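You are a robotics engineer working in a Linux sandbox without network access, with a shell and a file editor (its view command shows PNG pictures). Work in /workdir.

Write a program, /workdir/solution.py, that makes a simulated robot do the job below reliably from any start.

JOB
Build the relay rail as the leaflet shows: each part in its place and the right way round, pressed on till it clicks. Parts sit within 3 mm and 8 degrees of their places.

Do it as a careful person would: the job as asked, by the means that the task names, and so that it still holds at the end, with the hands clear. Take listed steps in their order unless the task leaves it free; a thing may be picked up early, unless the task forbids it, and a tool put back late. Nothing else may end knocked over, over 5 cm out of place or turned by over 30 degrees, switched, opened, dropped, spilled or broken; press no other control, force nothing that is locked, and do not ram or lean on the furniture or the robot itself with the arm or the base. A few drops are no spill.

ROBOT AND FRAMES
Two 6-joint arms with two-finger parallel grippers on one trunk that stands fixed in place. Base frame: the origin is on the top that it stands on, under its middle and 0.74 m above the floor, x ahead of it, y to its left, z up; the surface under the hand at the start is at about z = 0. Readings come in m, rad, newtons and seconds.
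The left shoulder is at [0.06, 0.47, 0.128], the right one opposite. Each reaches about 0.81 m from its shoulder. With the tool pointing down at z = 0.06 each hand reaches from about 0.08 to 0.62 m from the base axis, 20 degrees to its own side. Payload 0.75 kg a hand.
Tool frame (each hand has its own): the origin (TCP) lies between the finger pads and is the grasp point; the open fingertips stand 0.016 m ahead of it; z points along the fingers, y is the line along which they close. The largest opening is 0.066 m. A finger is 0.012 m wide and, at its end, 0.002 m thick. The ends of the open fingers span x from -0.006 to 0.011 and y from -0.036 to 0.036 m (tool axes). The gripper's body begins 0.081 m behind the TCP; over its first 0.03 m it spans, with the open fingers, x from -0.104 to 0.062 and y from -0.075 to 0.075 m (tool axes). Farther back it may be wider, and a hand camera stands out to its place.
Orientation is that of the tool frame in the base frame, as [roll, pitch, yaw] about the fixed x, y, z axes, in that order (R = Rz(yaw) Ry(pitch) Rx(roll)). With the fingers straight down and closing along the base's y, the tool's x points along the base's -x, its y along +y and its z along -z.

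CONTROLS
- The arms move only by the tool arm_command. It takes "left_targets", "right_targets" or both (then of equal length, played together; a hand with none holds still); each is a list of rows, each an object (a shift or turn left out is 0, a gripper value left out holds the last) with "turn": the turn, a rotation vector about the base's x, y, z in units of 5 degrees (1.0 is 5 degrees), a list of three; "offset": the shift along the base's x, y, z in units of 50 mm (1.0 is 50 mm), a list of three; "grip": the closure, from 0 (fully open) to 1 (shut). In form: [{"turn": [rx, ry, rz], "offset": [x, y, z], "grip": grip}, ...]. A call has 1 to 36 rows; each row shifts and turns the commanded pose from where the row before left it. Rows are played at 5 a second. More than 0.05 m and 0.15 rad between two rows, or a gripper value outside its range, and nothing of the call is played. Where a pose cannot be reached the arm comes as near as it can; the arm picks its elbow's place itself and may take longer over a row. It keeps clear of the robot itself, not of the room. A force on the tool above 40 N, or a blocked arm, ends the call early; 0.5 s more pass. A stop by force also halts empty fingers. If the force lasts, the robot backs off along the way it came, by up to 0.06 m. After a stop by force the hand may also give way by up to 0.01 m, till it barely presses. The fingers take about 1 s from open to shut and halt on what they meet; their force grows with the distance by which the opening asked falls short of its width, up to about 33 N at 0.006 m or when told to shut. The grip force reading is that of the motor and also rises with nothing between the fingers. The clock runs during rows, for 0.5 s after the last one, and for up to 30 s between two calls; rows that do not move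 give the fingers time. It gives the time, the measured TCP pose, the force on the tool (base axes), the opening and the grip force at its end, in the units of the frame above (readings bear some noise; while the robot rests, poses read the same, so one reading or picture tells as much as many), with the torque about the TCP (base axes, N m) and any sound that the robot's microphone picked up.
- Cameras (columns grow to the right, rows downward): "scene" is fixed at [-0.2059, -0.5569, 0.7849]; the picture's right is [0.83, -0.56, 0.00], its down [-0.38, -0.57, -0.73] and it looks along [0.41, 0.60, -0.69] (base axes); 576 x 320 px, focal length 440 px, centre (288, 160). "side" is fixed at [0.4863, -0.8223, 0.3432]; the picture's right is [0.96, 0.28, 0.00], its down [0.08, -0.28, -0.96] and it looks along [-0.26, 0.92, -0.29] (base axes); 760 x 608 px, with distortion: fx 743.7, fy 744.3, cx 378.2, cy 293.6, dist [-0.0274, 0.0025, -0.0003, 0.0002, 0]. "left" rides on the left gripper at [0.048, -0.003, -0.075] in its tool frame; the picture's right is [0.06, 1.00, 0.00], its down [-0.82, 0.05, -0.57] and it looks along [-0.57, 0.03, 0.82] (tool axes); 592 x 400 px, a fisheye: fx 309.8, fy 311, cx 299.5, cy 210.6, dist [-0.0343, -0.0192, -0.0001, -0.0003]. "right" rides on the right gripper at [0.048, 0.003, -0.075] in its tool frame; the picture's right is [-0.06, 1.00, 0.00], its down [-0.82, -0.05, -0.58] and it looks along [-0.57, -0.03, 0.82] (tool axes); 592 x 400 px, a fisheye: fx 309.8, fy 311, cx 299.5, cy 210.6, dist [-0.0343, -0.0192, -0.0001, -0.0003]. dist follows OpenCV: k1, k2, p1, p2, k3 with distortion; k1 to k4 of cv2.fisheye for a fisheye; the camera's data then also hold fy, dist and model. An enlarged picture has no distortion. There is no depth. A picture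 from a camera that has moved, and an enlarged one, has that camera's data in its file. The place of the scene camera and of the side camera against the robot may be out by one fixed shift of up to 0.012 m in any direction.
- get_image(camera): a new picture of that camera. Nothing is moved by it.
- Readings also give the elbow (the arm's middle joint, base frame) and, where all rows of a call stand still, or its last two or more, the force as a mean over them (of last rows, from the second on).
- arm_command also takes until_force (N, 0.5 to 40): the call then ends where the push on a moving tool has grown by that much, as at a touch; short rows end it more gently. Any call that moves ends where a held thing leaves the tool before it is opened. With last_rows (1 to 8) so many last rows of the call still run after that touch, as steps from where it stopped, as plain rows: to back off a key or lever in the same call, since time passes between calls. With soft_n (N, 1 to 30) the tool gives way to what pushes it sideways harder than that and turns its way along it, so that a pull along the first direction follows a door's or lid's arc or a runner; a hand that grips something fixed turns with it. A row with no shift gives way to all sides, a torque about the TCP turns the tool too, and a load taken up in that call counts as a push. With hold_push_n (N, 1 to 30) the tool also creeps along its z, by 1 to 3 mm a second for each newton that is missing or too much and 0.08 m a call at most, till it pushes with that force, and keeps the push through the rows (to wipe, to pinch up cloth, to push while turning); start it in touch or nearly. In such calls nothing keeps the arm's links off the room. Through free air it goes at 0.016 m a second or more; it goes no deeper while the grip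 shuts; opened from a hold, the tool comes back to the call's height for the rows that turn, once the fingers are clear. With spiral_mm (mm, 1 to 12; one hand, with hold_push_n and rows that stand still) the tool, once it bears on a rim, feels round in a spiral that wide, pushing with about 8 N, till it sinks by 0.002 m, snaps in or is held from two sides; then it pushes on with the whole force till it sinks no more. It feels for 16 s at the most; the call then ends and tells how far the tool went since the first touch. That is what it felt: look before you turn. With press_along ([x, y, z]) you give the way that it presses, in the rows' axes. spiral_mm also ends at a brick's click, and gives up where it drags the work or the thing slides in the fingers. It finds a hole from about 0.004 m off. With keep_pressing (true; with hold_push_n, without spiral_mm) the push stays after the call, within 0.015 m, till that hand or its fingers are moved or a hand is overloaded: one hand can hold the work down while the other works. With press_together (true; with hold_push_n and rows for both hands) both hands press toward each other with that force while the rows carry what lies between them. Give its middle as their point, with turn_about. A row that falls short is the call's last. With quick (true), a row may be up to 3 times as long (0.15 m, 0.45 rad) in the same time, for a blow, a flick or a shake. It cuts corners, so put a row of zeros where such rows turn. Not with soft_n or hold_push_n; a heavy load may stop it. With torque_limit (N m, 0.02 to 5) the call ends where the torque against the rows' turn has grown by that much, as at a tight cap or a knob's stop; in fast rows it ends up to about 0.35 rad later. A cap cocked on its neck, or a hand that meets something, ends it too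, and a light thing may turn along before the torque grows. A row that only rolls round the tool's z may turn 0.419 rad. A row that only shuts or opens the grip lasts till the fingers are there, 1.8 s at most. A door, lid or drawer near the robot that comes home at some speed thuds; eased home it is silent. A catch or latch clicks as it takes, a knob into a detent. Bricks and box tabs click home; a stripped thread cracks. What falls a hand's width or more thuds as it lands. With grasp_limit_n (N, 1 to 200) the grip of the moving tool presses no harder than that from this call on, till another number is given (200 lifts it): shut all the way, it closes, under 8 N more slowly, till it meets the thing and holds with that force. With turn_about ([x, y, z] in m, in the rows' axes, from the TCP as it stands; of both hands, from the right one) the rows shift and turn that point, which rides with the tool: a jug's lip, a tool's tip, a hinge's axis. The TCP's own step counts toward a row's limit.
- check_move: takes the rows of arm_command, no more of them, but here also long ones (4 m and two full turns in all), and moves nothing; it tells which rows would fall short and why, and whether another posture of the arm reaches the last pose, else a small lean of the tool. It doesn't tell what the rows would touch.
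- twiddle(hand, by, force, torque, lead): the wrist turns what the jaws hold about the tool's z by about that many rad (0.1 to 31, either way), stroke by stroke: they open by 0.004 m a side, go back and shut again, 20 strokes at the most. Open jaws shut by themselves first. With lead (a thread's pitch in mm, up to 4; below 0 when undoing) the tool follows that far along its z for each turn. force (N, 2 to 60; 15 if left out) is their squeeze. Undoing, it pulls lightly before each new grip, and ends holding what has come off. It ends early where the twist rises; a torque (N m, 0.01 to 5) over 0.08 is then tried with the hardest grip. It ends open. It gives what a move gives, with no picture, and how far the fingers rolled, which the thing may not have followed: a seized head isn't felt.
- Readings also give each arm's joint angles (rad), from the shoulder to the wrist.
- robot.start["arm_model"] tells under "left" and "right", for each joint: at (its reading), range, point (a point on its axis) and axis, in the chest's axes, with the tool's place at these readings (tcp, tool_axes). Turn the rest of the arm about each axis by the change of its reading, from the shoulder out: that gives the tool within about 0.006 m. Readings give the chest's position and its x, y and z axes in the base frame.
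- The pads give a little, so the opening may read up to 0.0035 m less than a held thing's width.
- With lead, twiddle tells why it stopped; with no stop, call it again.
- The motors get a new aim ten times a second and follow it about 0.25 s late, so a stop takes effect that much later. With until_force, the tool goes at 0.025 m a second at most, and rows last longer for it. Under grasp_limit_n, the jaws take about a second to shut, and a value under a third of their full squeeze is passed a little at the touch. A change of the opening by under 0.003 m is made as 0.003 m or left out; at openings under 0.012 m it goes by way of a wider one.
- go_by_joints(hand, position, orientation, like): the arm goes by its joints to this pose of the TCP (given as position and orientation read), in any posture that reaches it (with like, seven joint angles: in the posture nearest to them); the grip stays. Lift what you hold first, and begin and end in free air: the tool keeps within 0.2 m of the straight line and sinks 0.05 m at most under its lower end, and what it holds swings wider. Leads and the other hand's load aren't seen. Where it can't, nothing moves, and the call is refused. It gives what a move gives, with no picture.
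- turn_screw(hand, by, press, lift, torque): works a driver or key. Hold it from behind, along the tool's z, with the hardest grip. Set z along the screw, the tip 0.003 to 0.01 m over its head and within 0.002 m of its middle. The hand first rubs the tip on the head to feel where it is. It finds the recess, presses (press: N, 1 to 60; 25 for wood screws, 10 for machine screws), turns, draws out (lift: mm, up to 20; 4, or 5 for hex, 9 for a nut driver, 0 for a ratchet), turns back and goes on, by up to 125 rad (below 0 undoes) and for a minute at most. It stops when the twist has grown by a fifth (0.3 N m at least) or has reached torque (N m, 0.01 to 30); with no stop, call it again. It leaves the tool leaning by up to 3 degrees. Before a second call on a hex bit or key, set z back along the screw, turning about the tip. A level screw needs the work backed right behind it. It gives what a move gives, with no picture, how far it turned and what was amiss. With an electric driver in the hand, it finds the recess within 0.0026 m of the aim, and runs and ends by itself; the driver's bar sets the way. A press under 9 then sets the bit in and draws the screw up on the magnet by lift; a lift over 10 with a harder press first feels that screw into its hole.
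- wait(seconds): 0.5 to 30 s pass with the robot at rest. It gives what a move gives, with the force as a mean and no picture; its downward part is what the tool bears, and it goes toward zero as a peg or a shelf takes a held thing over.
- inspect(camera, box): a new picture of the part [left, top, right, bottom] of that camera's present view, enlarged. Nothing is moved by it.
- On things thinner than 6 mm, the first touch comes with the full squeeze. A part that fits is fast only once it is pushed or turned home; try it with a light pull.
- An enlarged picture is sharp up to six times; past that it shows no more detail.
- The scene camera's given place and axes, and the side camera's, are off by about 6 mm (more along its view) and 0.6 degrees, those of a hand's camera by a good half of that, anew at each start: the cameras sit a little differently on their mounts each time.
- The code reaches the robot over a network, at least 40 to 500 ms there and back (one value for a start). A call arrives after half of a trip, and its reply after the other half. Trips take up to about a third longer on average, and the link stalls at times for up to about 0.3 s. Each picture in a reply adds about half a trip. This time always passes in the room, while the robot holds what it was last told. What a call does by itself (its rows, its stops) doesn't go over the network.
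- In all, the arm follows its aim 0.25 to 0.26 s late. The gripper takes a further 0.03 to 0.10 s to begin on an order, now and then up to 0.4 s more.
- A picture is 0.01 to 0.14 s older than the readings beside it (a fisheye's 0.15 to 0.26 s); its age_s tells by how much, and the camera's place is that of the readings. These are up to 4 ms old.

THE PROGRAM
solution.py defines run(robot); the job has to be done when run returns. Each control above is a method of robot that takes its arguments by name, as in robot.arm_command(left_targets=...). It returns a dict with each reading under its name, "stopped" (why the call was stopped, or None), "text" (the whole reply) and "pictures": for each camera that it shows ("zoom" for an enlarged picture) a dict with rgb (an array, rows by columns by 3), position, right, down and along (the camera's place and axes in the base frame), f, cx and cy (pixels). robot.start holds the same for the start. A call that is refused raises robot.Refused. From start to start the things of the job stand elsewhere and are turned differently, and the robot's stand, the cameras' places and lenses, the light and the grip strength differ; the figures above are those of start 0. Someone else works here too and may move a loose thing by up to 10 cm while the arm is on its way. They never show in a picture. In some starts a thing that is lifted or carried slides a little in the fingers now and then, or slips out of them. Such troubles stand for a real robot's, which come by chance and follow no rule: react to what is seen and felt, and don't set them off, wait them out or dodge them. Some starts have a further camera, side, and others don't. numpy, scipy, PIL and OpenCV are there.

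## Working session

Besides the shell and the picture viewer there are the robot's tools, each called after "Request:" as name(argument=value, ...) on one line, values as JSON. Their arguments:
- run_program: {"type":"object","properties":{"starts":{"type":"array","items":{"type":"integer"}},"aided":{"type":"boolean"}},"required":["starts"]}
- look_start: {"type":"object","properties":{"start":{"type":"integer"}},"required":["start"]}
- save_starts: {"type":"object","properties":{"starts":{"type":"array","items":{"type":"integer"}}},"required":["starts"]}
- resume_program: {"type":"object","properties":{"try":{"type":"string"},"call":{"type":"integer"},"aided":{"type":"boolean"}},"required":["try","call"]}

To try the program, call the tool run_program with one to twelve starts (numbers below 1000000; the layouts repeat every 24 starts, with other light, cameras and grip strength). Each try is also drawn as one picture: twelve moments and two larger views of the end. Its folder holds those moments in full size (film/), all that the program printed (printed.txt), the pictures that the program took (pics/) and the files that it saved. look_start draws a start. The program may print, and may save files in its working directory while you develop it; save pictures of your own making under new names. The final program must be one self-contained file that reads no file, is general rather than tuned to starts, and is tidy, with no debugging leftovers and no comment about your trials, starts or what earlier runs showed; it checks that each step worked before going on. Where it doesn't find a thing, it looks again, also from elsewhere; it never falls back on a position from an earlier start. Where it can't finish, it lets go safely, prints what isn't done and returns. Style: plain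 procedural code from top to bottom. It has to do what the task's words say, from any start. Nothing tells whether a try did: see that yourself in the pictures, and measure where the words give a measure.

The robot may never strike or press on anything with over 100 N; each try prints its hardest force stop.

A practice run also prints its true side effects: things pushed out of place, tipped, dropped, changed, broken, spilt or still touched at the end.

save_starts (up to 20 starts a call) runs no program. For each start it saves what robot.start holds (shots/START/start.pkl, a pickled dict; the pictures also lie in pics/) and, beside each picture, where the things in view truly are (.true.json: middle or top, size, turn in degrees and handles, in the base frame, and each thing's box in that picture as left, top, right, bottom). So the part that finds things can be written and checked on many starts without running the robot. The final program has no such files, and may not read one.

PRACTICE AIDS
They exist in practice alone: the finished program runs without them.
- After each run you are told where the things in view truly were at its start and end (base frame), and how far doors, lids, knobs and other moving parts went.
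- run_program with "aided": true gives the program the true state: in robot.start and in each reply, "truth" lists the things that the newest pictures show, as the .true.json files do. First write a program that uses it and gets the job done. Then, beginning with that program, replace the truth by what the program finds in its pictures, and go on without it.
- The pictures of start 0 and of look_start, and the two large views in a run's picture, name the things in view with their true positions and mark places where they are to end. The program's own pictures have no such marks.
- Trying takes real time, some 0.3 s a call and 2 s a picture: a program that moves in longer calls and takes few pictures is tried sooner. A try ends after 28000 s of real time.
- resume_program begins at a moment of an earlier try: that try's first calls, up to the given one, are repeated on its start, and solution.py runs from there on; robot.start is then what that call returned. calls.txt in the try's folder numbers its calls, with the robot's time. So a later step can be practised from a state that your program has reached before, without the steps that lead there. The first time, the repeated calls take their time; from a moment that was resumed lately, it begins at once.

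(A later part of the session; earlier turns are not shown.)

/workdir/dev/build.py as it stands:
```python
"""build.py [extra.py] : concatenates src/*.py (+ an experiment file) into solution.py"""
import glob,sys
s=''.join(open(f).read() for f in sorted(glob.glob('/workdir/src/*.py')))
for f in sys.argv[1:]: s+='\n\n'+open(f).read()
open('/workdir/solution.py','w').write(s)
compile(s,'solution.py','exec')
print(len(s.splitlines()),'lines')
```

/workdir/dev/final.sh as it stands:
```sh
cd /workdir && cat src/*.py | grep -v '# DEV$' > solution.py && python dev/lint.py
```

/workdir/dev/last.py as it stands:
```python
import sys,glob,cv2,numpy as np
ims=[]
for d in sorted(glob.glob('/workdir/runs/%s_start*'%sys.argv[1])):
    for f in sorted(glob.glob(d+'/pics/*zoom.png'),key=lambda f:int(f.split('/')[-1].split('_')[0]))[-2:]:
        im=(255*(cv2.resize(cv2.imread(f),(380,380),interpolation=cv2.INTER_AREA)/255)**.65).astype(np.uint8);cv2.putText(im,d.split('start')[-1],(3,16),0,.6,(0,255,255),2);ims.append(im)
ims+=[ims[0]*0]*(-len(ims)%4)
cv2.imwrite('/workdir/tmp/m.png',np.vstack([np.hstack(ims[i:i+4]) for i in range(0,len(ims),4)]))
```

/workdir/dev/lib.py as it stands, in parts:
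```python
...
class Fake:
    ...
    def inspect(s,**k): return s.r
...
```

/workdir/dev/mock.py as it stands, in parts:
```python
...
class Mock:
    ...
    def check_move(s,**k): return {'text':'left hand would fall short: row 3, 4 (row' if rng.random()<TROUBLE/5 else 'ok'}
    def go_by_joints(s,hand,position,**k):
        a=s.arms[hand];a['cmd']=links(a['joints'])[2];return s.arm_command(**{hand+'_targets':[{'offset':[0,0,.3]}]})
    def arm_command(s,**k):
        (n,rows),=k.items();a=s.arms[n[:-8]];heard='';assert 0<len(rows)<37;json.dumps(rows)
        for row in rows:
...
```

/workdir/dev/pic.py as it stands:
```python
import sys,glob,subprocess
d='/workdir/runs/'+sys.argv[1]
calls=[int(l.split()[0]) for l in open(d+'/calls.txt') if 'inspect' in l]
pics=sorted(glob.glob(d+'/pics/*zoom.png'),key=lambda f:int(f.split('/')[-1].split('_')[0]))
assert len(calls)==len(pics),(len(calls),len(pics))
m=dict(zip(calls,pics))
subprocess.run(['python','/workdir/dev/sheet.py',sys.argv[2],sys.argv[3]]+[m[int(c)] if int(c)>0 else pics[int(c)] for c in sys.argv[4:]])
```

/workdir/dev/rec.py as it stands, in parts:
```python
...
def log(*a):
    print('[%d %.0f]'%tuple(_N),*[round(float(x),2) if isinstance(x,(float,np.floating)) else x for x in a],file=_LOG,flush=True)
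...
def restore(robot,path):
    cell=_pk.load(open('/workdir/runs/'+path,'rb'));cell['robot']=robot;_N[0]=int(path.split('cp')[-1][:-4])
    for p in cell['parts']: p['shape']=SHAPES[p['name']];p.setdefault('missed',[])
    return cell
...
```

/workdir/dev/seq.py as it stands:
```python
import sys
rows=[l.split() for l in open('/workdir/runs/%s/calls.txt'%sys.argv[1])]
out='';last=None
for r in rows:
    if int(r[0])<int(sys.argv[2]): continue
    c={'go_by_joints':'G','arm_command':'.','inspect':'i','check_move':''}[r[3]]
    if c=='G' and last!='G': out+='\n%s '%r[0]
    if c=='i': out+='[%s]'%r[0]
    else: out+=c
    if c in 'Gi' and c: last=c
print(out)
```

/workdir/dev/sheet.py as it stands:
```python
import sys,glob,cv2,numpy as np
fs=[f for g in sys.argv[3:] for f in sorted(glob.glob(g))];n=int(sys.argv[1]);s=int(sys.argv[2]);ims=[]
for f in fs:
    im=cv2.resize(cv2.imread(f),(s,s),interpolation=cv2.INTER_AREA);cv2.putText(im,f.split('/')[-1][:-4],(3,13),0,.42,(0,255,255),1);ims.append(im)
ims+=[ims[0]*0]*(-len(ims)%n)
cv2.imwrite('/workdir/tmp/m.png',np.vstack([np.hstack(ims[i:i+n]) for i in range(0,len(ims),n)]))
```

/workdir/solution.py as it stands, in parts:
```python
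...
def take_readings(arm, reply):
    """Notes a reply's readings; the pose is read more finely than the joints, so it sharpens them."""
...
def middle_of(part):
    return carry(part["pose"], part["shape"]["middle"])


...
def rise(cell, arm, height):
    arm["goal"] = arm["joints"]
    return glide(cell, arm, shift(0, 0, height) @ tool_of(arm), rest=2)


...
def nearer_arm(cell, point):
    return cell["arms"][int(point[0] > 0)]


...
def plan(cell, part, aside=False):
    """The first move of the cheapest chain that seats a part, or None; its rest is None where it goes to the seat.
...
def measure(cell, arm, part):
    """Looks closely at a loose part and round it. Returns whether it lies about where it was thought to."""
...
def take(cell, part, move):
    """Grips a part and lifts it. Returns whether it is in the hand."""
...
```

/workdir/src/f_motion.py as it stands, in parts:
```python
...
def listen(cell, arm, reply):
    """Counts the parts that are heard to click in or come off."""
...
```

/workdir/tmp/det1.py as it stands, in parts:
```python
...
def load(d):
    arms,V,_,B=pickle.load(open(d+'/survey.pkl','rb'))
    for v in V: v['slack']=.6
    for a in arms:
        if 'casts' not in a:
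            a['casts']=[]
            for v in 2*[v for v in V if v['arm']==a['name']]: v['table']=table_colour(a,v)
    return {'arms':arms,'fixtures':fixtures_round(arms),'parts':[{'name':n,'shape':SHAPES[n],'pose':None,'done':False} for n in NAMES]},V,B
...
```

View /workdir/tmp/m.png

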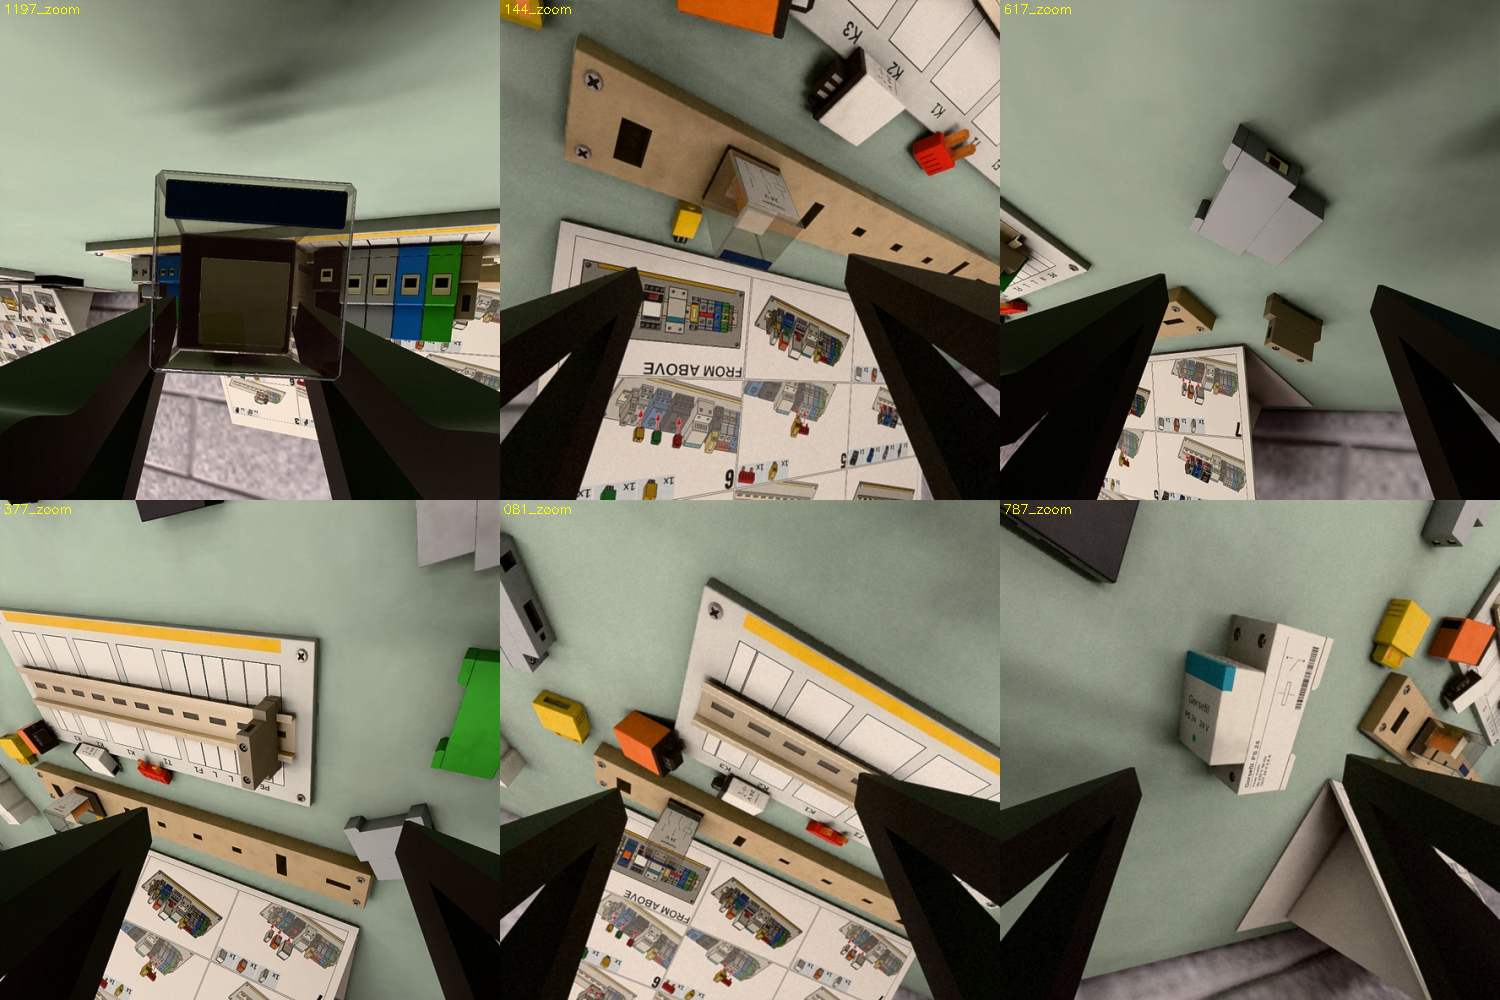

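Request:
run_program(starts=[149,150,151,152,153,154,155], aided=false)

```text
start 149: the program ran to its end; ended at 2420 s after 1162 calls; force stops 0; side effects: none; picture: runs/032_start149/film.png
truly, at the start (base frame, m): end stop middle [0.207, 0.313, 0.021], turned -58.0 degrees; earth terminal middle [0.359, 0.253, 0.008], turned 140.0 degrees; neutral terminal middle [0.502, 0.278, 0.008], turned 91.0 degrees; line terminal middle [0.35, 0.179, 0.028], turned 79.0 degrees; line terminal middle [0.23, 0.424, 0.008], turned -127.0 degrees; fuse terminal middle [0.147, 0.043, 0.009], turned -9.0 degrees; rail power supply middle [0.126, -0.074, 0.018], turned -71.0 degrees; rail socket middle [0.362, -0.321, 0.016], turned 17.0 degrees; rail socket middle [0.086, -0.318, 0.016], turned -38.0 degrees; rail socket middle [0.198, -0.195, 0.01], turned -79.0 degrees; end stop middle [0.324, 0.342, 0.021], turned -106.0 degrees; terminal bridge middle [0.452, 0.361, 0.005], turned 86.0 degrees; fuse carrier middle [0.375, 0.417, 0.008], turned 124.0 degrees; lamp module middle [0.246, -0.078, 0.013], turned -27.0 degrees; lamp module middle [0.272, 0.221, 0.005], turned 31.0 degrees; lamp module middle [0.363, 0.088, 0.005], turned 175.0 degrees
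truly, at the end (base frame, m): end stop middle [0.275, -0.124, 0.032], turned 90.0 degrees; earth terminal middle [0.275, 0.111, 0.039], turned -90.0 degrees; neutral terminal middle [0.275, 0.094, 0.039], turned -90.0 degrees; line terminal middle [0.275, 0.062, 0.039], turned 90.0 degrees; line terminal middle [0.275, 0.078, 0.039], turned -90.0 degrees; fuse terminal middle [0.275, 0.044, 0.034], turned -90.0 degrees; rail power supply middle [0.275, 0.009, 0.041], turned -90.0 degrees; rail socket middle [0.275, -0.036, 0.027], turned -90.0 degrees; rail socket middle [0.275, -0.077, 0.027], turned -91.0 degrees; rail socket middle [0.275, -0.109, 0.027], turned -90.0 degrees; end stop middle [0.275, 0.124, 0.032], turned -90.0 degrees; terminal bridge middle [0.275, 0.07, 0.069], turned 90.0 degrees; fuse carrier middle [0.275, 0.044, 0.064], turned 90.0 degrees; lamp module middle [0.256, -0.036, 0.049], turned 90.0 degrees; lamp module middle [0.256, -0.077, 0.049], turned 89.0 degrees; lamp module middle [0.255, -0.109, 0.049], turned 90.0 degrees
All parts are mounted.

start 150: the program ran to its end; ended at 2661 s after 1418 calls; force stops 0; side effects: none; picture: runs/032_start150/film.png
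truly, at the start (base frame, m): end stop middle [0.187, 0.224, 0.021], turned -124.0 degrees; earth terminal middle [0.32, 0.458, 0.008], turned -122.0 degrees; neutral terminal middle [0.295, 0.188, 0.008], turned -113.0 degrees; line terminal middle [0.119, -0.028, 0.008], turned 120.0 degrees; line terminal middle [0.211, 0.397, 0.008], turned 115.0 degrees; fuse terminal middle [0.466, 0.277, 0.009], turned -19.0 degrees; rail power supply middle [0.092, -0.223, 0.018], turned -177.0 degrees; rail socket middle [0.332, -0.211, 0.016], turned -98.0 degrees; rail socket middle [0.312, -0.299, 0.016], turned -162.0 degrees; rail socket middle [0.535, -0.354, 0.01], turned -62.0 degrees; end stop middle [0.386, 0.33, 0.021], turned -108.0 degrees; terminal bridge middle [0.277, 0.296, 0.005], turned -132.0 degrees; fuse carrier middle [0.336, 0.279, 0.008], turned 177.0 degrees; lamp module middle [0.221, -0.117, 0.013], turned 0.0 degrees; lamp module middle [0.234, 0.06, 0.013], turned -148.0 degrees; lamp module middle [0.102, 0.295, 0.005], turned 127.0 degrees
truly, at the end (base frame, m): end stop middle [0.275, -0.124, 0.032], turned -90.0 degrees; earth terminal middle [0.275, 0.111, 0.039], turned 90.0 degrees; neutral terminal middle [0.275, 0.095, 0.039], turned -90.0 degrees; line terminal middle [0.275, 0.078, 0.039], turned -90.0 degrees; line terminal middle [0.275, 0.062, 0.039], turned -90.0 degrees; fuse terminal middle [0.275, 0.044, 0.034], turned -90.0 degrees; rail power supply middle [0.275, 0.009, 0.041], turned -90.0 degrees; rail socket middle [0.275, -0.036, 0.027], turned -90.0 degrees; rail socket middle [0.275, -0.077, 0.027], turned -90.0 degrees; rail socket middle [0.275, -0.109, 0.027], turned -90.0 degrees; end stop middle [0.275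, 0.124, 0.032], turned -90.0 degrees; terminal bridge middle [0.275, 0.07, 0.069], turned 89.0 degrees; fuse carrier middle [0.275, 0.044, 0.065], turned 89.0 degrees; lamp module middle [0.256, -0.036, 0.049], turned 89.0 degrees; lamp module middle [0.256, -0.077, 0.049], turned 90.0 degrees; lamp module middle [0.256, -0.108, 0.049], turned 90.0 degrees
The black socket has slipped out of the fingers; it will be looked for.
A click is missing at or near the red lamp.
All parts are mounted.

start 151: the program ran to its end; ended at 2690 s after 1346 calls; force stops 0; side effects: none; picture: runs/032_start151/film.png
truly, at the start (base frame, m): end stop middle [0.192, 0.344, 0.021], turned -59.0 degrees; earth terminal middle [0.102, -0.017, 0.008], turned -173.0 degrees; neutral terminal middle [0.296, 0.24, 0.008], turned 130.0 degrees; line terminal middle [0.21, 0.251, 0.008], turned -108.0 degrees; line terminal middle [0.052, 0.108, 0.008], turned -23.0 degrees; fuse terminal middle [0.396, 0.275, 0.009], turned 72.0 degrees; rail power supply middle [0.254, -0.237, 0.018], turned -82.0 degrees; rail socket middle [0.217, -0.352, 0.016], turned 21.0 degrees; rail socket middle [0.415, -0.332, 0.016], turned -37.0 degrees; rail socket middle [0.078, -0.123, 0.01], turned 78.0 degrees; end stop middle [0.364, 0.356, 0.021], turned -90.0 degrees; terminal bridge middle [0.126, 0.103, 0.005], turned 69.0 degrees; fuse carrier middle [0.31, -0.001, 0.008], turned -85.0 degrees; lamp module middle [0.316, -0.322, 0.005], turned 61.0 degrees; lamp module middle [0.277, 0.349, 0.005], turned 69.0 degrees; lamp module middle [0.121, 0.163, 0.005], turned 42.0 degrees
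truly, at the end (base frame, m): end stop middle [0.225, -0.124, 0.032], turned 90.0 degrees; earth terminal middle [0.225, 0.111, 0.039], turned -90.0 degrees; neutral terminal middle [0.225, 0.094, 0.039], turned -90.0 degrees; line terminal middle [0.225, 0.062, 0.039], turned -90.0 degrees; line terminal middle [0.225, 0.078, 0.039], turned -90.0 degrees; fuse terminal middle [0.225, 0.044, 0.034], turned -90.0 degrees; rail power supply middle [0.225, 0.009, 0.041], turned -90.0 degrees; rail socket middle [0.225, -0.036, 0.027], turned -90.0 degrees; rail socket middle [0.225, -0.077, 0.027], turned -90.0 degrees; rail socket middle [0.225, -0.109, 0.027], turned -90.0 degrees; end stop middle [0.225, 0.124, 0.032], turned -91.0 degrees; terminal bridge middle [0.225, 0.07, 0.069], turned 90.0 degrees; fuse carrier middle [0.225, 0.044, 0.064], turned -90.0 degrees; lamp module middle [0.206, -0.036, 0.049], turned -90.0 degrees; lamp module middle [0.206, -0.077, 0.049], turned 90.0 degrees; lamp module middle [0.206, -0.109, 0.049], turned 90.0 degrees
All parts are mounted.

start 152: the program ran to its end; ended at 2126 s after 1218 calls; force stops 0; side effects: none; picture: runs/032_start152/film.png
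truly, at the start (base frame, m): end stop middle [0.237, 0.348, 0.021], turned -116.0 degrees; earth terminal middle [0.359, 0.489, 0.008], turned -127.0 degrees; neutral terminal middle [0.438, 0.348, 0.008], turned -4.0 degrees; line terminal middle [0.259, 0.458, 0.008], turned 48.0 degrees; line terminal middle [0.142, 0.313, 0.008], turned 15.0 degrees; fuse terminal middle [0.077, 0.135, 0.009], turned -2.0 degrees; rail power supply middle [0.134, 0.03, 0.018], turned -153.0 degrees; rail socket middle [0.267, -0.189, 0.016], turned -162.0 degrees; rail socket middle [0.167, -0.221, 0.016], turned 137.0 degrees; rail socket middle [0.11, -0.06, 0.01], turned 91.0 degrees; end stop middle [0.348, 0.326, 0.021], turned -93.0 degrees; terminal bridge middle [0.359, 0.379, 0.005], turned -3.0 degrees; fuse carrier middle [0.225, 0.285, 0.008], turned -77.0 degrees; lamp module middle [0.361, -0.102, 0.005], turned -171.0 degrees; lamp module middle [0.438, 0.071, 0.005], turned -177.0 degrees; lamp module middle [0.249, -0.045, 0.013], turned -179.0 degrees
truly, at the end (base frame, m): end stop middle [0.275, 0.174, 0.032], turned 90.0 degrees; earth terminal middle [0.275, 0.161, 0.039], turned -90.0 degrees; neutral terminal middle [0.275, 0.144, 0.039], turned -90.0 degrees; line terminal middle [0.275, 0.112, 0.039], turned -90.0 degrees; line terminal middle [0.275, 0.128, 0.039], turned -90.0 degrees; fuse terminal middle [0.275, 0.094, 0.034], turned -91.0 degrees; rail power supply middle [0.275, 0.059, 0.041], turned -90.0 degrees; rail socket middle [0.275, 0.014, 0.027], turned -90.0 degrees; rail socket middle [0.275, -0.027, 0.027], turned -90.0 degrees; rail socket middle [0.275, -0.059, 0.027], turned -90.0 degrees; end stop middle [0.275, -0.074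, 0.032], turned 90.0 degrees; terminal bridge middle [0.275, 0.12, 0.069], turned 90.0 degrees; fuse carrier middle [0.275, 0.094, 0.065], turned 90.0 degrees; lamp module middle [0.256, 0.015, 0.049], turned 90.0 degrees; lamp module middle [0.255, -0.027, 0.049], turned 90.0 degrees; lamp module middle [0.255, -0.059, 0.05], turned 90.0 degrees
The power supply has slipped out of the fingers; it will be looked for.
All parts are mounted.

start 153: the program ran to its end; ended at 2089 s after 1210 calls; force stops 0; side effects: none; picture: runs/032_start153/film.png
truly, at the start (base frame, m): end stop middle [0.208, 0.238, 0.021], turned -85.0 degrees; earth terminal middle [0.416, 0.251, 0.008], turned 12.0 degrees; neutral terminal middle [0.37, 0.439, 0.008], turned 90.0 degrees; line terminal middle [0.106, 0.038, 0.008], turned -151.0 degrees; line terminal middle [0.197, 0.376, 0.008], turned 8.0 degrees; fuse terminal middle [0.327, 0.206, 0.009], turned 6.0 degrees; rail power supply middle [0.104, -0.298, 0.018], turned -48.0 degrees; rail socket middle [0.385, -0.331, 0.016], turned -94.0 degrees; rail socket middle [0.144, -0.158, 0.016], turned 19.0 degrees; rail socket middle [0.263, -0.226, 0.01], turned 80.0 degrees; end stop middle [0.296, 0.35, 0.021], turned -103.0 degrees; terminal bridge middle [0.547, 0.315, 0.005], turned -94.0 degrees; fuse carrier middle [0.178, 0.188, 0.008], turned 0.0 degrees; lamp module middle [0.447, 0.008, 0.005], turned -114.0 degrees; lamp module middle [0.149, -0.046, 0.005], turned -145.0 degrees; lamp module middle [0.117, 0.174, 0.005], turned 27.0 degrees
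truly, at the end (base frame, m): end stop middle [0.275, -0.124, 0.032], turned 90.0 degrees; earth terminal middle [0.275, 0.111, 0.039], turned 90.0 degrees; neutral terminal middle [0.275, 0.094, 0.039], turned -90.0 degrees; line terminal middle [0.275, 0.078, 0.039], turned -90.0 degrees; line terminal middle [0.275, 0.062, 0.039], turned 90.0 degrees; fuse terminal middle [0.275, 0.044, 0.034], turned -90.0 degrees; rail power supply middle [0.275, 0.009, 0.041], turned -90.0 degrees; rail socket middle [0.275, -0.036, 0.027], turned -90.0 degrees; rail socket middle [0.275, -0.077, 0.027], turned -90.0 degrees; rail socket middle [0.275, -0.109, 0.027], turned -90.0 degrees; end stop middle [0.275, 0.124, 0.032], turned -90.0 degrees; terminal bridge middle [0.275, 0.07, 0.069], turned 90.0 degrees; fuse carrier middle [0.275, 0.044, 0.065], turned 90.0 degrees; lamp module middle [0.255, -0.036, 0.049], turned 90.0 degrees; lamp module middle [0.255, -0.076, 0.049], turned 90.0 degrees; lamp module middle [0.255, -0.108, 0.049], turned 90.0 degrees
All parts are mounted.

start 154: the program ran to its end; ended at 2054 s after 1143 calls; force stops 0; side effects: none; picture: runs/032_start154/film.png
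truly, at the start (base frame, m): end stop middle [0.132, 0.297, 0.021], turned -125.0 degrees; earth terminal middle [0.335, 0.264, 0.008], turned 176.0 degrees; neutral terminal middle [0.058, 0.132, 0.008], turned -33.0 degrees; line terminal middle [0.349, 0.434, 0.008], turned 12.0 degrees; line terminal middle [0.433, 0.262, 0.008], turned -82.0 degrees; fuse terminal middle [0.123, 0.229, 0.009], turned -4.0 degrees; rail power supply middle [0.107, -0.052, 0.018], turned 18.0 degrees; rail socket middle [0.388, -0.319, 0.016], turned -141.0 degrees; rail socket middle [0.042, -0.242, 0.016], turned 175.0 degrees; rail socket middle [0.271, -0.294, 0.01], turned 63.0 degrees; end stop middle [0.393, 0.344, 0.021], turned -107.0 degrees; terminal bridge middle [0.29, 0.188, 0.005], turned -154.0 degrees; fuse carrier middle [0.225, -0.032, 0.016], turned 122.0 degrees; lamp module middle [0.44, 0.046, 0.005], turned 2.0 degrees; lamp module middle [0.426, -0.246, 0.005], turned 56.0 degrees; lamp module middle [0.301, 0.015, 0.013], turned -179.0 degrees
truly, at the end (base frame, m): end stop middle [0.275, 0.124, 0.032], turned 90.0 degrees; earth terminal middle [0.275, 0.111, 0.039], turned 90.0 degrees; neutral terminal middle [0.275, 0.094, 0.039], turned -90.0 degrees; line terminal middle [0.275, 0.062, 0.039], turned 90.0 degrees; line terminal middle [0.275, 0.078, 0.039], turned -90.0 degrees; fuse terminal middle [0.275, 0.044, 0.034], turned -90.0 degrees; rail power supply middle [0.275, 0.009, 0.041], turned -90.0 degrees; rail socket middle [0.275, -0.036, 0.027], turned -90.0 degrees; rail socket middle [0.275, -0.077, 0.027], turned -90.0 degrees; rail socket middle [0.275, -0.109, 0.027], turned -91.0 degrees; end stop middle [0.275, -0.124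, 0.032], turned -91.0 degrees; terminal bridge middle [0.275, 0.07, 0.069], turned 90.0 degrees; fuse carrier middle [0.275, 0.044, 0.065], turned 90.0 degrees; lamp module middle [0.255, -0.035, 0.05], turned 89.0 degrees; lamp module middle [0.255, -0.077, 0.049], turned -90.0 degrees; lamp module middle [0.256, -0.108, 0.049], turned 90.0 degrees
All parts are mounted.

start 155: the program ran to its end; ended at 2607 s after 1255 calls; force stops 0; side effects: none; picture: runs/032_start155/film.png
truly, at the start (base frame, m): end stop middle [0.192, 0.211, 0.021], turned -106.0 degrees; earth terminal middle [0.278, 0.22, 0.008], turned -47.0 degrees; neutral terminal middle [0.119, 0.315, 0.008], turned -116.0 degrees; line terminal middle [0.132, 0.113, 0.008], turned 137.0 degrees; line terminal middle [0.359, 0.426, 0.008], turned 8.0 degrees; fuse terminal middle [0.266, 0.333, 0.009], turned -89.0 degrees; rail power supply middle [0.094, -0.112, 0.018], turned 32.0 degrees; rail socket middle [0.427, -0.294, 0.016], turned 28.0 degrees; rail socket middle [0.272, -0.311, 0.016], turned 89.0 degrees; rail socket middle [0.15, -0.233, 0.01], turned 156.0 degrees; end stop middle [0.222, 0.388, 0.021], turned -111.0 degrees; terminal bridge middle [0.362, 0.023, 0.005], turned -154.0 degrees; fuse carrier middle [0.236, 0.101, 0.016], turned 58.0 degrees; lamp module middle [0.369, 0.122, 0.005], turned -3.0 degrees; lamp module middle [0.449, 0.333, 0.005], turned 106.0 degrees; lamp module middle [0.272, -0.052, 0.014], turned -4.0 degrees
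truly, at the end (base frame, m): end stop middle [0.275, -0.124, 0.032], turned 90.0 degrees; earth terminal middle [0.275, 0.111, 0.039], turned -90.0 degrees; neutral terminal middle [0.275, 0.094, 0.039], turned 90.0 degrees; line terminal middle [0.275, 0.078, 0.039], turned 90.0 degrees; line terminal middle [0.275, 0.062, 0.039], turned 90.0 degrees; fuse terminal middle [0.275, 0.044, 0.034], turned 90.0 degrees; rail power supply middle [0.275, 0.009, 0.041], turned -90.0 degrees; rail socket middle [0.275, -0.036, 0.027], turned -90.0 degrees; rail socket middle [0.275, -0.077, 0.027], turned -90.0 degrees; rail socket middle [0.275, -0.109, 0.027], turned -90.0 degrees; end stop middle [0.275, 0.124, 0.032], turned 90.0 degrees; terminal bridge middle [0.275, 0.07, 0.069], turned 90.0 degrees; fuse carrier middle [0.275, 0.044, 0.065], turned -90.0 degrees; lamp module middle [0.255, -0.036, 0.049], turned 90.0 degrees; lamp module middle [0.256, -0.076, 0.049], turned 90.0 degrees; lamp module middle [0.255, -0.108, 0.049], turned 90.0 degrees
The clear relay has slipped out of the fingers; it will be looked for.
All parts are mounted.
```

```bash
cd /workdir; python dev/seq.py 032_start150 740; python dev/last.py 032
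```

```text
.......[747][748]................[765][766]
767 G.G.[771][772].[774][775]..[778].......[786][787].............[801][802]
803 G.G.[807][808].[810][811]..[814]......[821].....
827 G.[829][830].[832][833]..[836]......
843 G.[845][846]..............[861][862]
863 G.G.[867][868].[870][871]..[874]........[883][884]..............[899][900]
901 G.G.[905][906].[909][910]..[914]........[927][928]..................[961][962].....[968][969]....................[990][991].....[997][998]..................[1017][1018].....[1024][1025]..................[1044][1045].....[1051][1052]..................[1071][1072]....[1077][1078]..................[1097][1098]
1099 G.G.[1103][1104].[1106][1107]..[1110].......[1118][1119]...............[1135][1136]
1137 G.G.[1141][1142].[1145][1146]...[1152].......[1166].....
1176 G.G.[1181][1182].[1184][1185]..[1189]........[1204][1205].............[1219][1220]
1221 G.G.[1225][1226].[1228][1229]..[1232].......[1240][1241].................[1259][1260]
1261 G.G.[1265][1266].[1268][1269]..[1272].......[1281].....
1291 G.[1294][1295].[1298][1299]...[1304]......
1316 G.[1318][1319].................[1337][1338]
1339 G.G.[1343][1344].[1346][1347]...[1351]......[1359].....
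1369 G.[1372][1373].[1376][1377]...[1382]......
1394 G.[1396][1397].................[1415][1416]..
```

View /workdir/tmp/m.png

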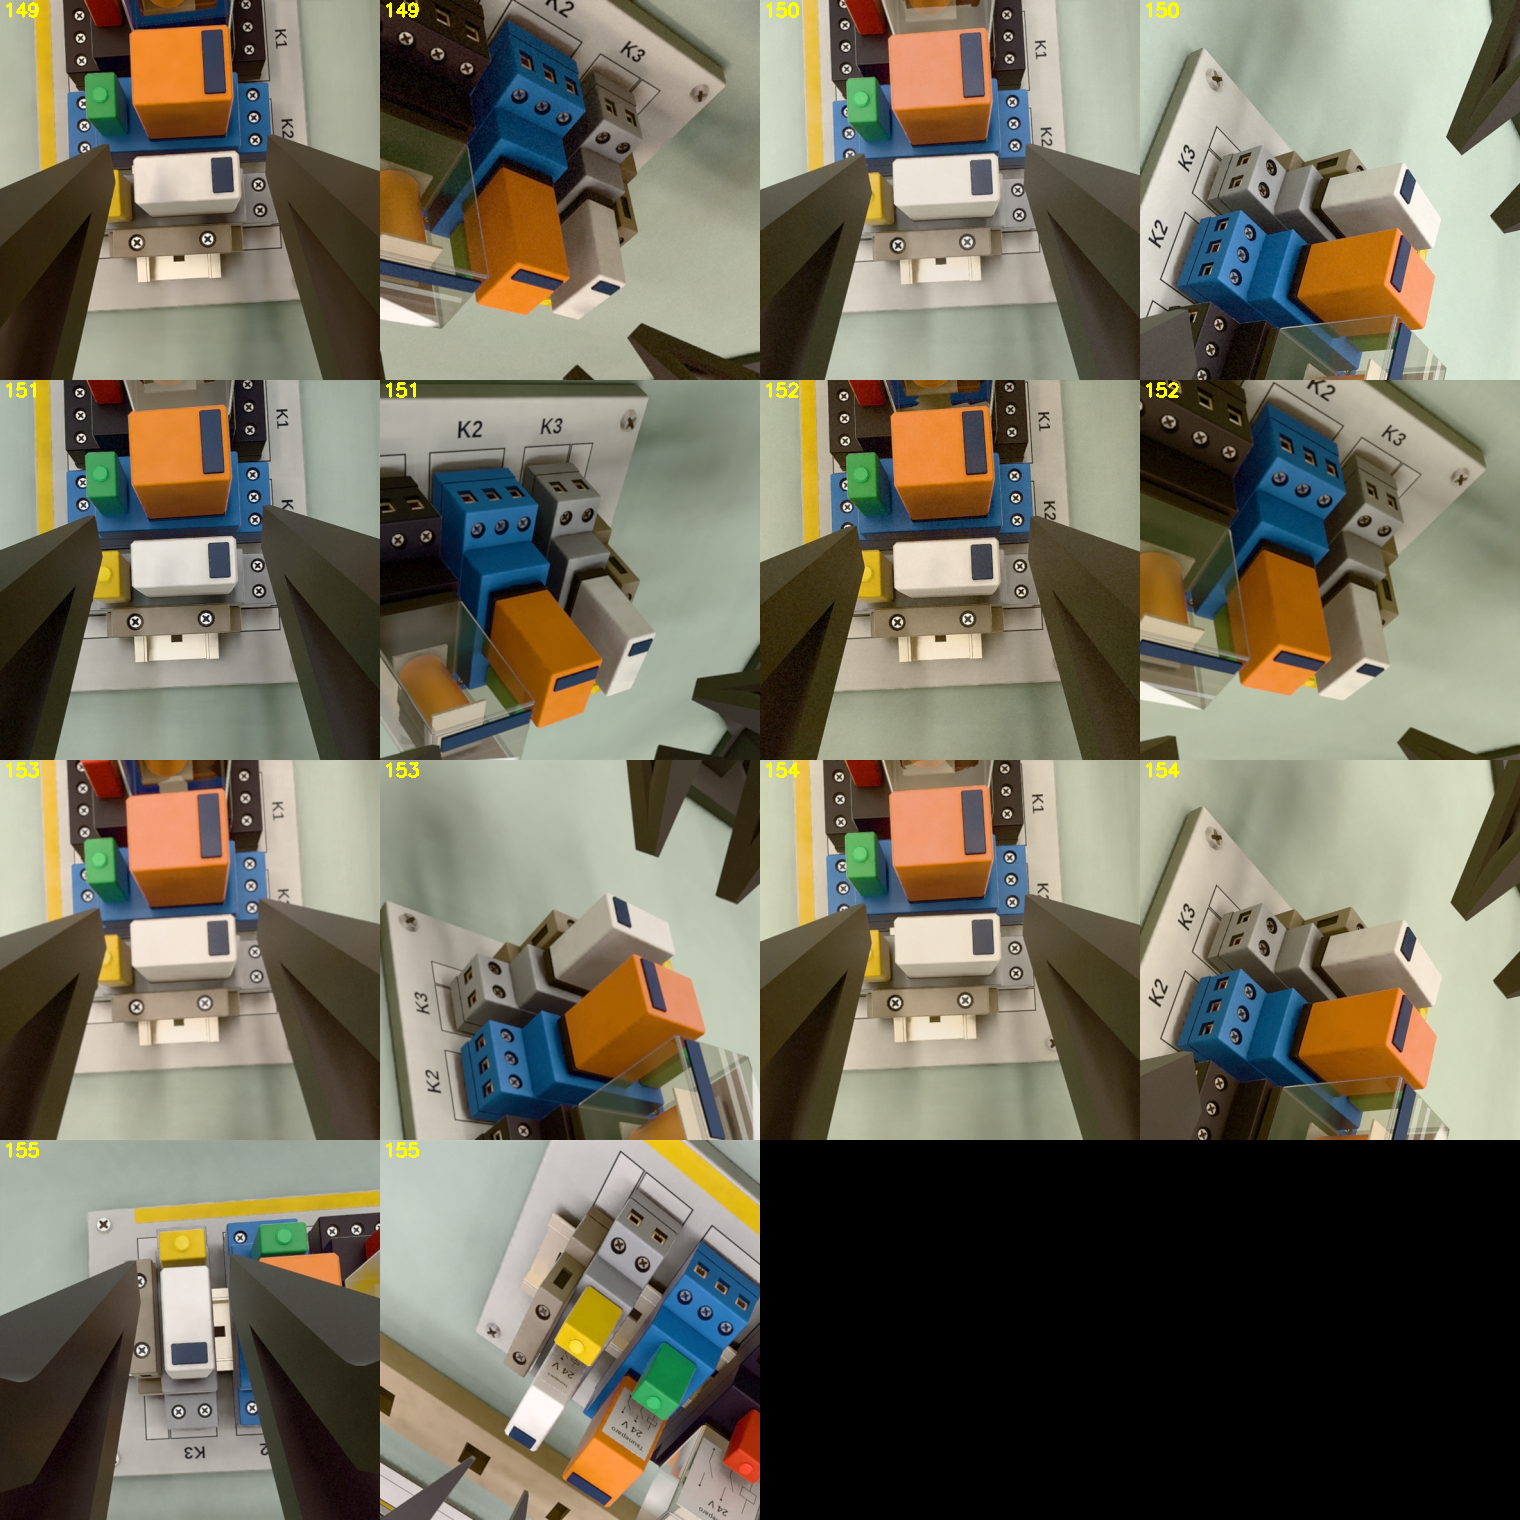

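```bash
cd /workdir && sed -n 926,992p runs/032_start150/calls.txt | awk '{printf "%s:%s:%.1f ", $1,substr($4,1,3),$2-p; p=$2}'; echo; ls -la runs/*/rec.pkl | tail -30 | awk '{print $5,$9}'; python dev/pic.py 032_start150 3 500 927 928 961 962 990 991
```

```text
926:arm:1814.4 927:ins:0.3 928:ins:0.4 929:arm:2.2 930:arm:1.8 931:arm:1.4 932:che:0.3 933:arm:2.0 934:che:0.2 935:arm:2.0 936:che:0.3 937:arm:1.4 938:che:0.3 939:arm:1.4 940:che:0.3 941:arm:1.4 942:che:0.2 943:arm:1.4 944:che:0.3 945:arm:1.5 946:che:0.3 947:arm:1.4 948:che:0.3 949:arm:1.4 950:che:0.3 951:arm:1.4 952:che:0.3 953:arm:1.4 954:che:0.3 955:arm:1.4 956:che:0.3 957:arm:1.4 958:arm:1.2 959:che:0.3 960:arm:2.3 961:ins:0.3 962:ins:0.5 963:arm:6.4 964:arm:1.2 965:arm:3.8 966:arm:4.7 967:arm:4.6 968:ins:0.3 969:ins:0.4 970:arm:2.0 971:arm:2.0 972:arm:1.8 973:arm:1.8 974:arm:1.5 975:arm:1.3 976:arm:1.4 977:arm:1.5 978:arm:1.4 979:arm:1.4 980:arm:1.4 981:arm:1.4 982:arm:1.4 983:arm:1.3 984:arm:1.5 985:arm:1.4 986:arm:1.4 987:arm:1.4 988:arm:2.3 989:arm:1.8 990:ins:0.3 991:ins:0.5 992:arm:4.4 
29371668 runs/012_start4/rec.pkl
29214781 runs/012_start7/rec.pkl
21844639 runs/013_start0/rec.pkl
21454059 runs/013_start1/rec.pkl
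25784650 runs/013_start13/rec.pkl
25356090 runs/013_start15/rec.pkl
20341666 runs/013_start19/rec.pkl
22214968 runs/013_start22/rec.pkl
4975240 runs/014_start0/rec.pkl
149793 runs/015_start0/rec.pkl
10025369 runs/016_start0/rec.pkl
3042296 runs/017_start0/rec.pkl
7048779 runs/018_start0/rec.pkl
33312567 runs/019_start0/rec.pkl
29020272 runs/020_start24/rec.pkl
24923264 runs/020_start29/rec.pkl
33546750 runs/020_start43/rec.pkl
22315672 runs/026_start91/rec.pkl
149319809 runs/030_start131/rec.pkl
145818022 runs/030_start132/rec.pkl
164192110 runs/030_start133/rec.pkl
142337761 runs/030_start134/rec.pkl
164196349 runs/030_start136/rec.pkl
150678994 runs/030_start137/rec.pkl
119477141 runs/030_start138/rec.pkl
```

View /workdir/tmp/m.png

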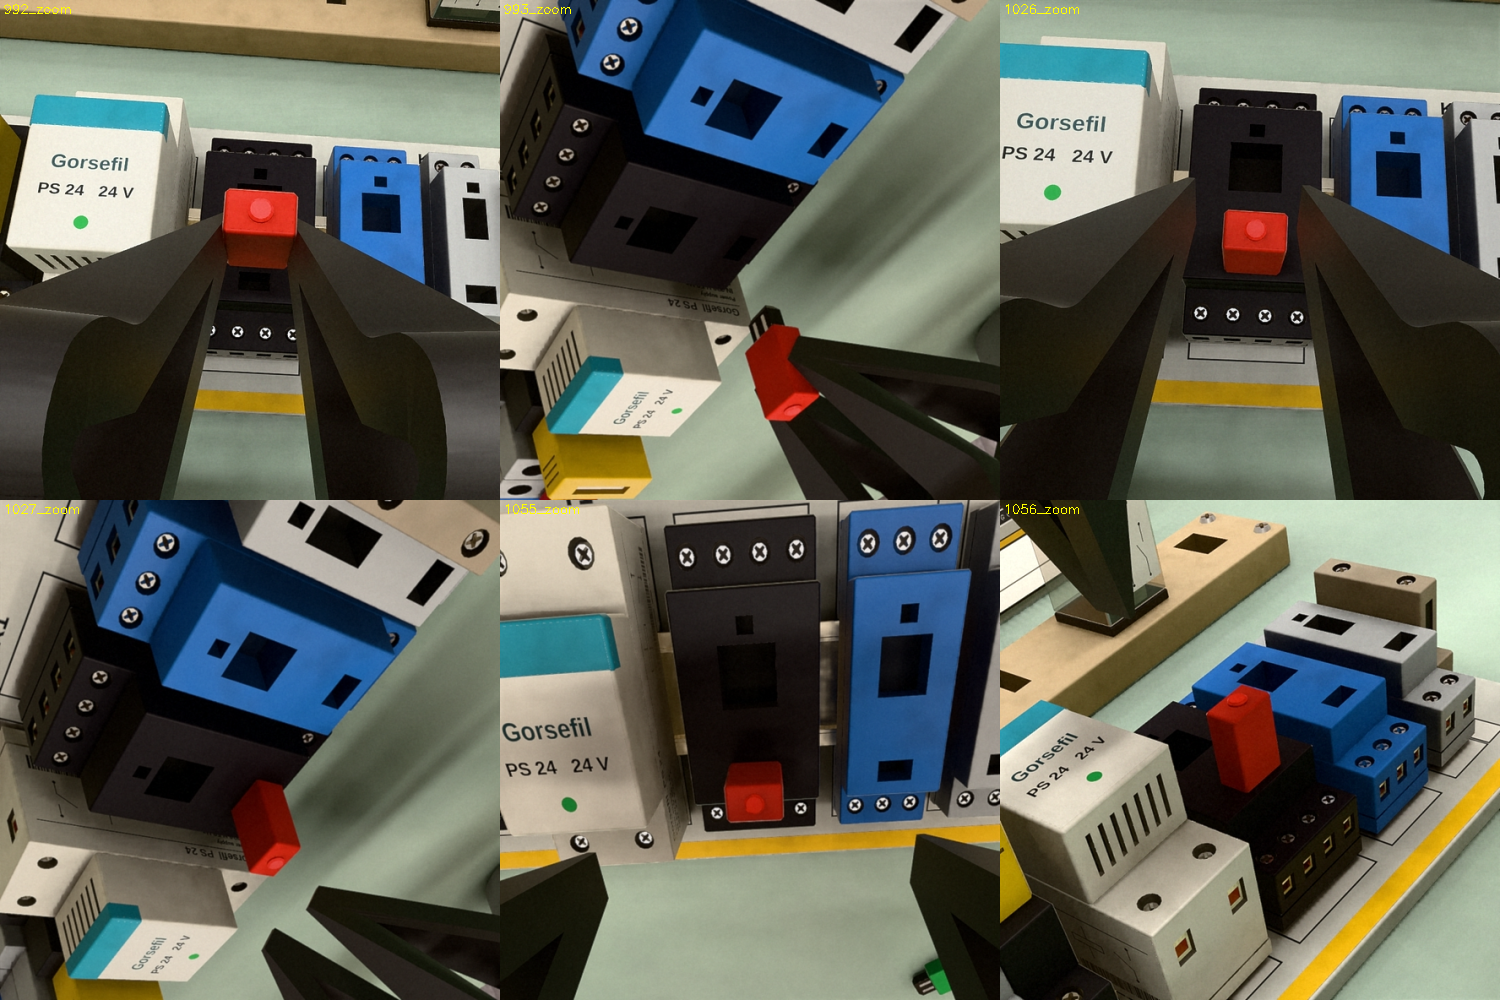

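```bash
cd /workdir && cat > tmp/h1.py <<'EOF'
import pickle,glob,collections
C=collections.Counter();shown=set()
for f in sorted(glob.glob('/workdir/runs/030*/rec.pkl')):
    h=open(f,'rb');pickle.load(h);prev=None
    while True:
        try: n,k,r=pickle.load(h)
        except EOFError: break
        C[n,r.get('heard'),'heard' in r['text'],prev if r.get('heard') else '']+=1;prev=n
        if n not in shown: shown.add(n);print(n,list(r),repr(r['text'][:300]))
print(C)
EOF
python tmp/h1.py
```

```text
go_by_joints ['stopped', 'text', 'time_s', 'left_position', 'left_orientation', 'left_ft_force', 'left_wrist_torque', 'left_opening', 'left_grip_force', 'left_joint angles', 'left_elbow', 'right_position', 'right_orientation', 'right_ft_force', 'right_wrist_torque', 'right_opening', 'right_grip_force', 'right_joint angles', 'right_elbow', 'chest position', 'chest axes', 'pictures'] 'time_s: 1.0\nleft_position: [0.3307, 0.2546, 0.2569]\nleft_orientation: [3.135, -0.014, 3.138]\nleft_ft_force: [2.2, -2.2, 3.3]\nleft_wrist_torque: [0.2, 0.08, 0.03]\nleft_opening: 0.066\nleft_grip_force: 0.0\nleft_joint angles: [0.67, -0.03, 0.0, 1.511, 0.003, 1.676, 0.667]\nleft_elbow: [0.1002, 0.4389, 0.'
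arm_command ['stopped', 'text', 'time_s', 'left_position', 'left_orientation', 'left_ft_force', 'left_wrist_torque', 'left_opening', 'left_grip_force', 'left_joint angles', 'left_elbow', 'right_position', 'right_orientation', 'right_ft_force', 'right_wrist_torque', 'right_opening', 'right_grip_force', 'right_joint angles', 'right_elbow', "right joints allow a turn about the tool's z of", 'chest position', 'chest axes', 'pictures'] 'time_s: 4.3\nleft_position: [0.3307, 0.2546, 0.2569]\nleft_orientation: [3.135, -0.014, 3.138]\nleft_ft_force: [2.8, -1.7, 3.6]\nleft_wrist_torque: [0.2, 0.12, 0.0]\nleft_opening: 0.066\nleft_grip_force: 0.0\nleft_joint angles: [0.67, -0.03, 0.0, 1.511, 0.003, 1.676, 0.667]\nleft_elbow: [0.1002, 0.4389, 0.4'
inspect ['stopped', 'text', '1.34 times; it has an f, cx and cy of its own', 'pictures'] '1.34 times; it has an f, cx and cy of its own'
check_move ['stopped', 'text', 'every row is in reach', 'pictures'] 'every row is in reach'
Counter({('arm_command', None, False, ''): 5438, ('inspect', None, False, ''): 2165, ('go_by_joints', None, False, ''): 435, ('check_move', None, False, ''): 432, ('arm_command', 'snap', True, 'arm_command'): 132, ('arm_command', 'snap', True, 'check_move'): 1})
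```

```bash
cd /workdir && cat > tmp/x_hear.py <<'EOF'
def run(robot):
    import time
    cell=restore(robot,'030_start134/cp152.pkl')
    for number,first in ((7,'check'),(8,'arm'),(10,'inspect')):
        part=cell['parts'][number]
        for arm in cell['arms']: arm['in_step']=False
        measure(cell,nearer_arm(cell,middle_of(part)),part)
        move=plan(cell,part,True)
        if not(move and take(cell,part,move)): print('not taken',part['name']);continue
        arm=move['arm'];key=arm['name']+'_targets'
        rise(cell,arm,100)
        r=robot.arm_command(**{key:[{'offset':[0,0,.02],'grip':0}]});print(first,'release:',r.get('heard'),r[arm['name']+'_opening'])
        time.sleep(2)
        if first=='check': r=robot.check_move(**{key:[{'offset':[0,0,.02]}]});print(' check:',r.get('heard'),r['text'])
        if first=='inspect': r=robot.inspect(camera=arm['name'],box=[100,100,300,300]);print(' inspect:',r.get('heard'),r['text'])
        r=robot.arm_command(**{key:[{'offset':[0,0,-.02]}]});print(' arm:',r.get('heard'),r[arm['name']+'_opening'])
        arm['part']=None;take_readings(arm,r)
EOF
python dev/build.py tmp/x_hear.py dev/rec.py
```

```text
2201 lines
```

Request:
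resume_program(try="030_start134", call=152, aided=false)

```text
start 134: the program ran to its end; ended at 465 s after 58 calls; force stops 0; side effects: none; picture: runs/033_start134/film.png
truly, at the start (base frame, m): end stop middle [0.25, 0.324, 0.021], turned -83.0 degrees; earth terminal middle [0.45, 0.229, 0.008], turned 33.0 degrees; neutral terminal middle [0.395, 0.422, 0.008], turned 140.0 degrees; line terminal middle [0.097, 0.323, 0.008], turned -42.0 degrees; line terminal middle [0.124, 0.131, 0.008], turned 4.0 degrees; fuse terminal middle [0.142, 0.015, 0.009], turned 36.0 degrees; rail power supply middle [0.049, -0.261, 0.018], turned -73.0 degrees; rail socket middle [0.305, -0.305, 0.016], turned -49.0 degrees; rail socket middle [0.475, -0.309, 0.016], turned -101.0 degrees; rail socket middle [0.177, -0.243, 0.01], turned 65.0 degrees; end stop middle [0.256, 0.406, 0.021], turned -69.0 degrees; terminal bridge middle [0.332, 0.233, 0.005], turned -76.0 degrees; fuse carrier middle [0.438, 0.3, 0.008], turned -56.0 degrees; lamp module middle [0.186, 0.185, 0.005], turned 141.0 degrees; lamp module middle [0.31, 0.349, 0.005], turned -78.0 degrees; lamp module middle [0.309, 0.148, 0.013], turned -60.0 degrees
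truly, at the end (base frame, m): end stop middle [0.371, 0.249, 0.005], turned -153.0 degrees; earth terminal middle [0.45, 0.229, 0.008], turned 33.0 degrees; neutral terminal middle [0.395, 0.422, 0.008], turned 140.0 degrees; line terminal middle [0.097, 0.323, 0.008], turned -42.0 degrees; line terminal middle [0.124, 0.131, 0.008], turned 4.0 degrees; fuse terminal middle [0.142, 0.015, 0.009], turned 36.0 degrees; rail power supply middle [0.049, -0.261, 0.018], turned -73.0 degrees; rail socket middle [0.3, -0.303, 0.016], turned -50.0 degrees; rail socket middle [0.471, -0.313, 0.016], turned -95.0 degrees; rail socket middle [0.177, -0.243, 0.01], turned 65.0 degrees; end stop middle [0.256, 0.406, 0.021], turned -69.0 degrees; terminal bridge middle [0.332, 0.233, 0.005], turned -77.0 degrees; fuse carrier middle [0.438, 0.3, 0.008], turned -56.0 degrees; lamp module middle [0.186, 0.185, 0.005], turned 141.0 degrees; lamp module middle [0.31, 0.349, 0.005], turned -78.0 degrees; lamp module middle [0.082, -0.109, 0.005], turned -59.0 degrees
check release: thud 0.0659
 check: None every row is in reach
 arm: None 0.0659
The blue socket has slipped out of the fingers; it will be looked for.
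not taken blue socket
inspect release: thud 0.0659
 inspect: None 2.31 times; it has an f, cx and cy of its own
 arm: None 0.0659
real 66 cpu 4 MB 256
```

```bash
cd /workdir && cat > tmp/x_gap.py <<'EOF'
_allowed=allowed
def allowed(cell,arm,rows,path):
    import sys,os,time
    robot=cell['robot']
    if 'check_move' not in robot.__dict__:
        inner=robot.check_move
        def spy(**k):
            r=inner(**k)
            if 'heard' in r['text'] or r.get('heard'): log('CHECKHEARD',r['text']);print('CHECKHEARD',r['text'])
            return r
        robot.check_move=spy
    if 'start150' not in os.getcwd() and sys._getframe(2).f_code.co_name=='press':
        time.sleep(1.5);listen(cell,arm,robot.check_move(**{arm['name']+'_targets':rows}))
    return _allowed(cell,arm,rows,path)
EOF
python dev/build.py tmp/x_gap.py dev/rec.py; rm runs/030_start13[1-3678]/rec.pkl
```

```text
2198 lines
```

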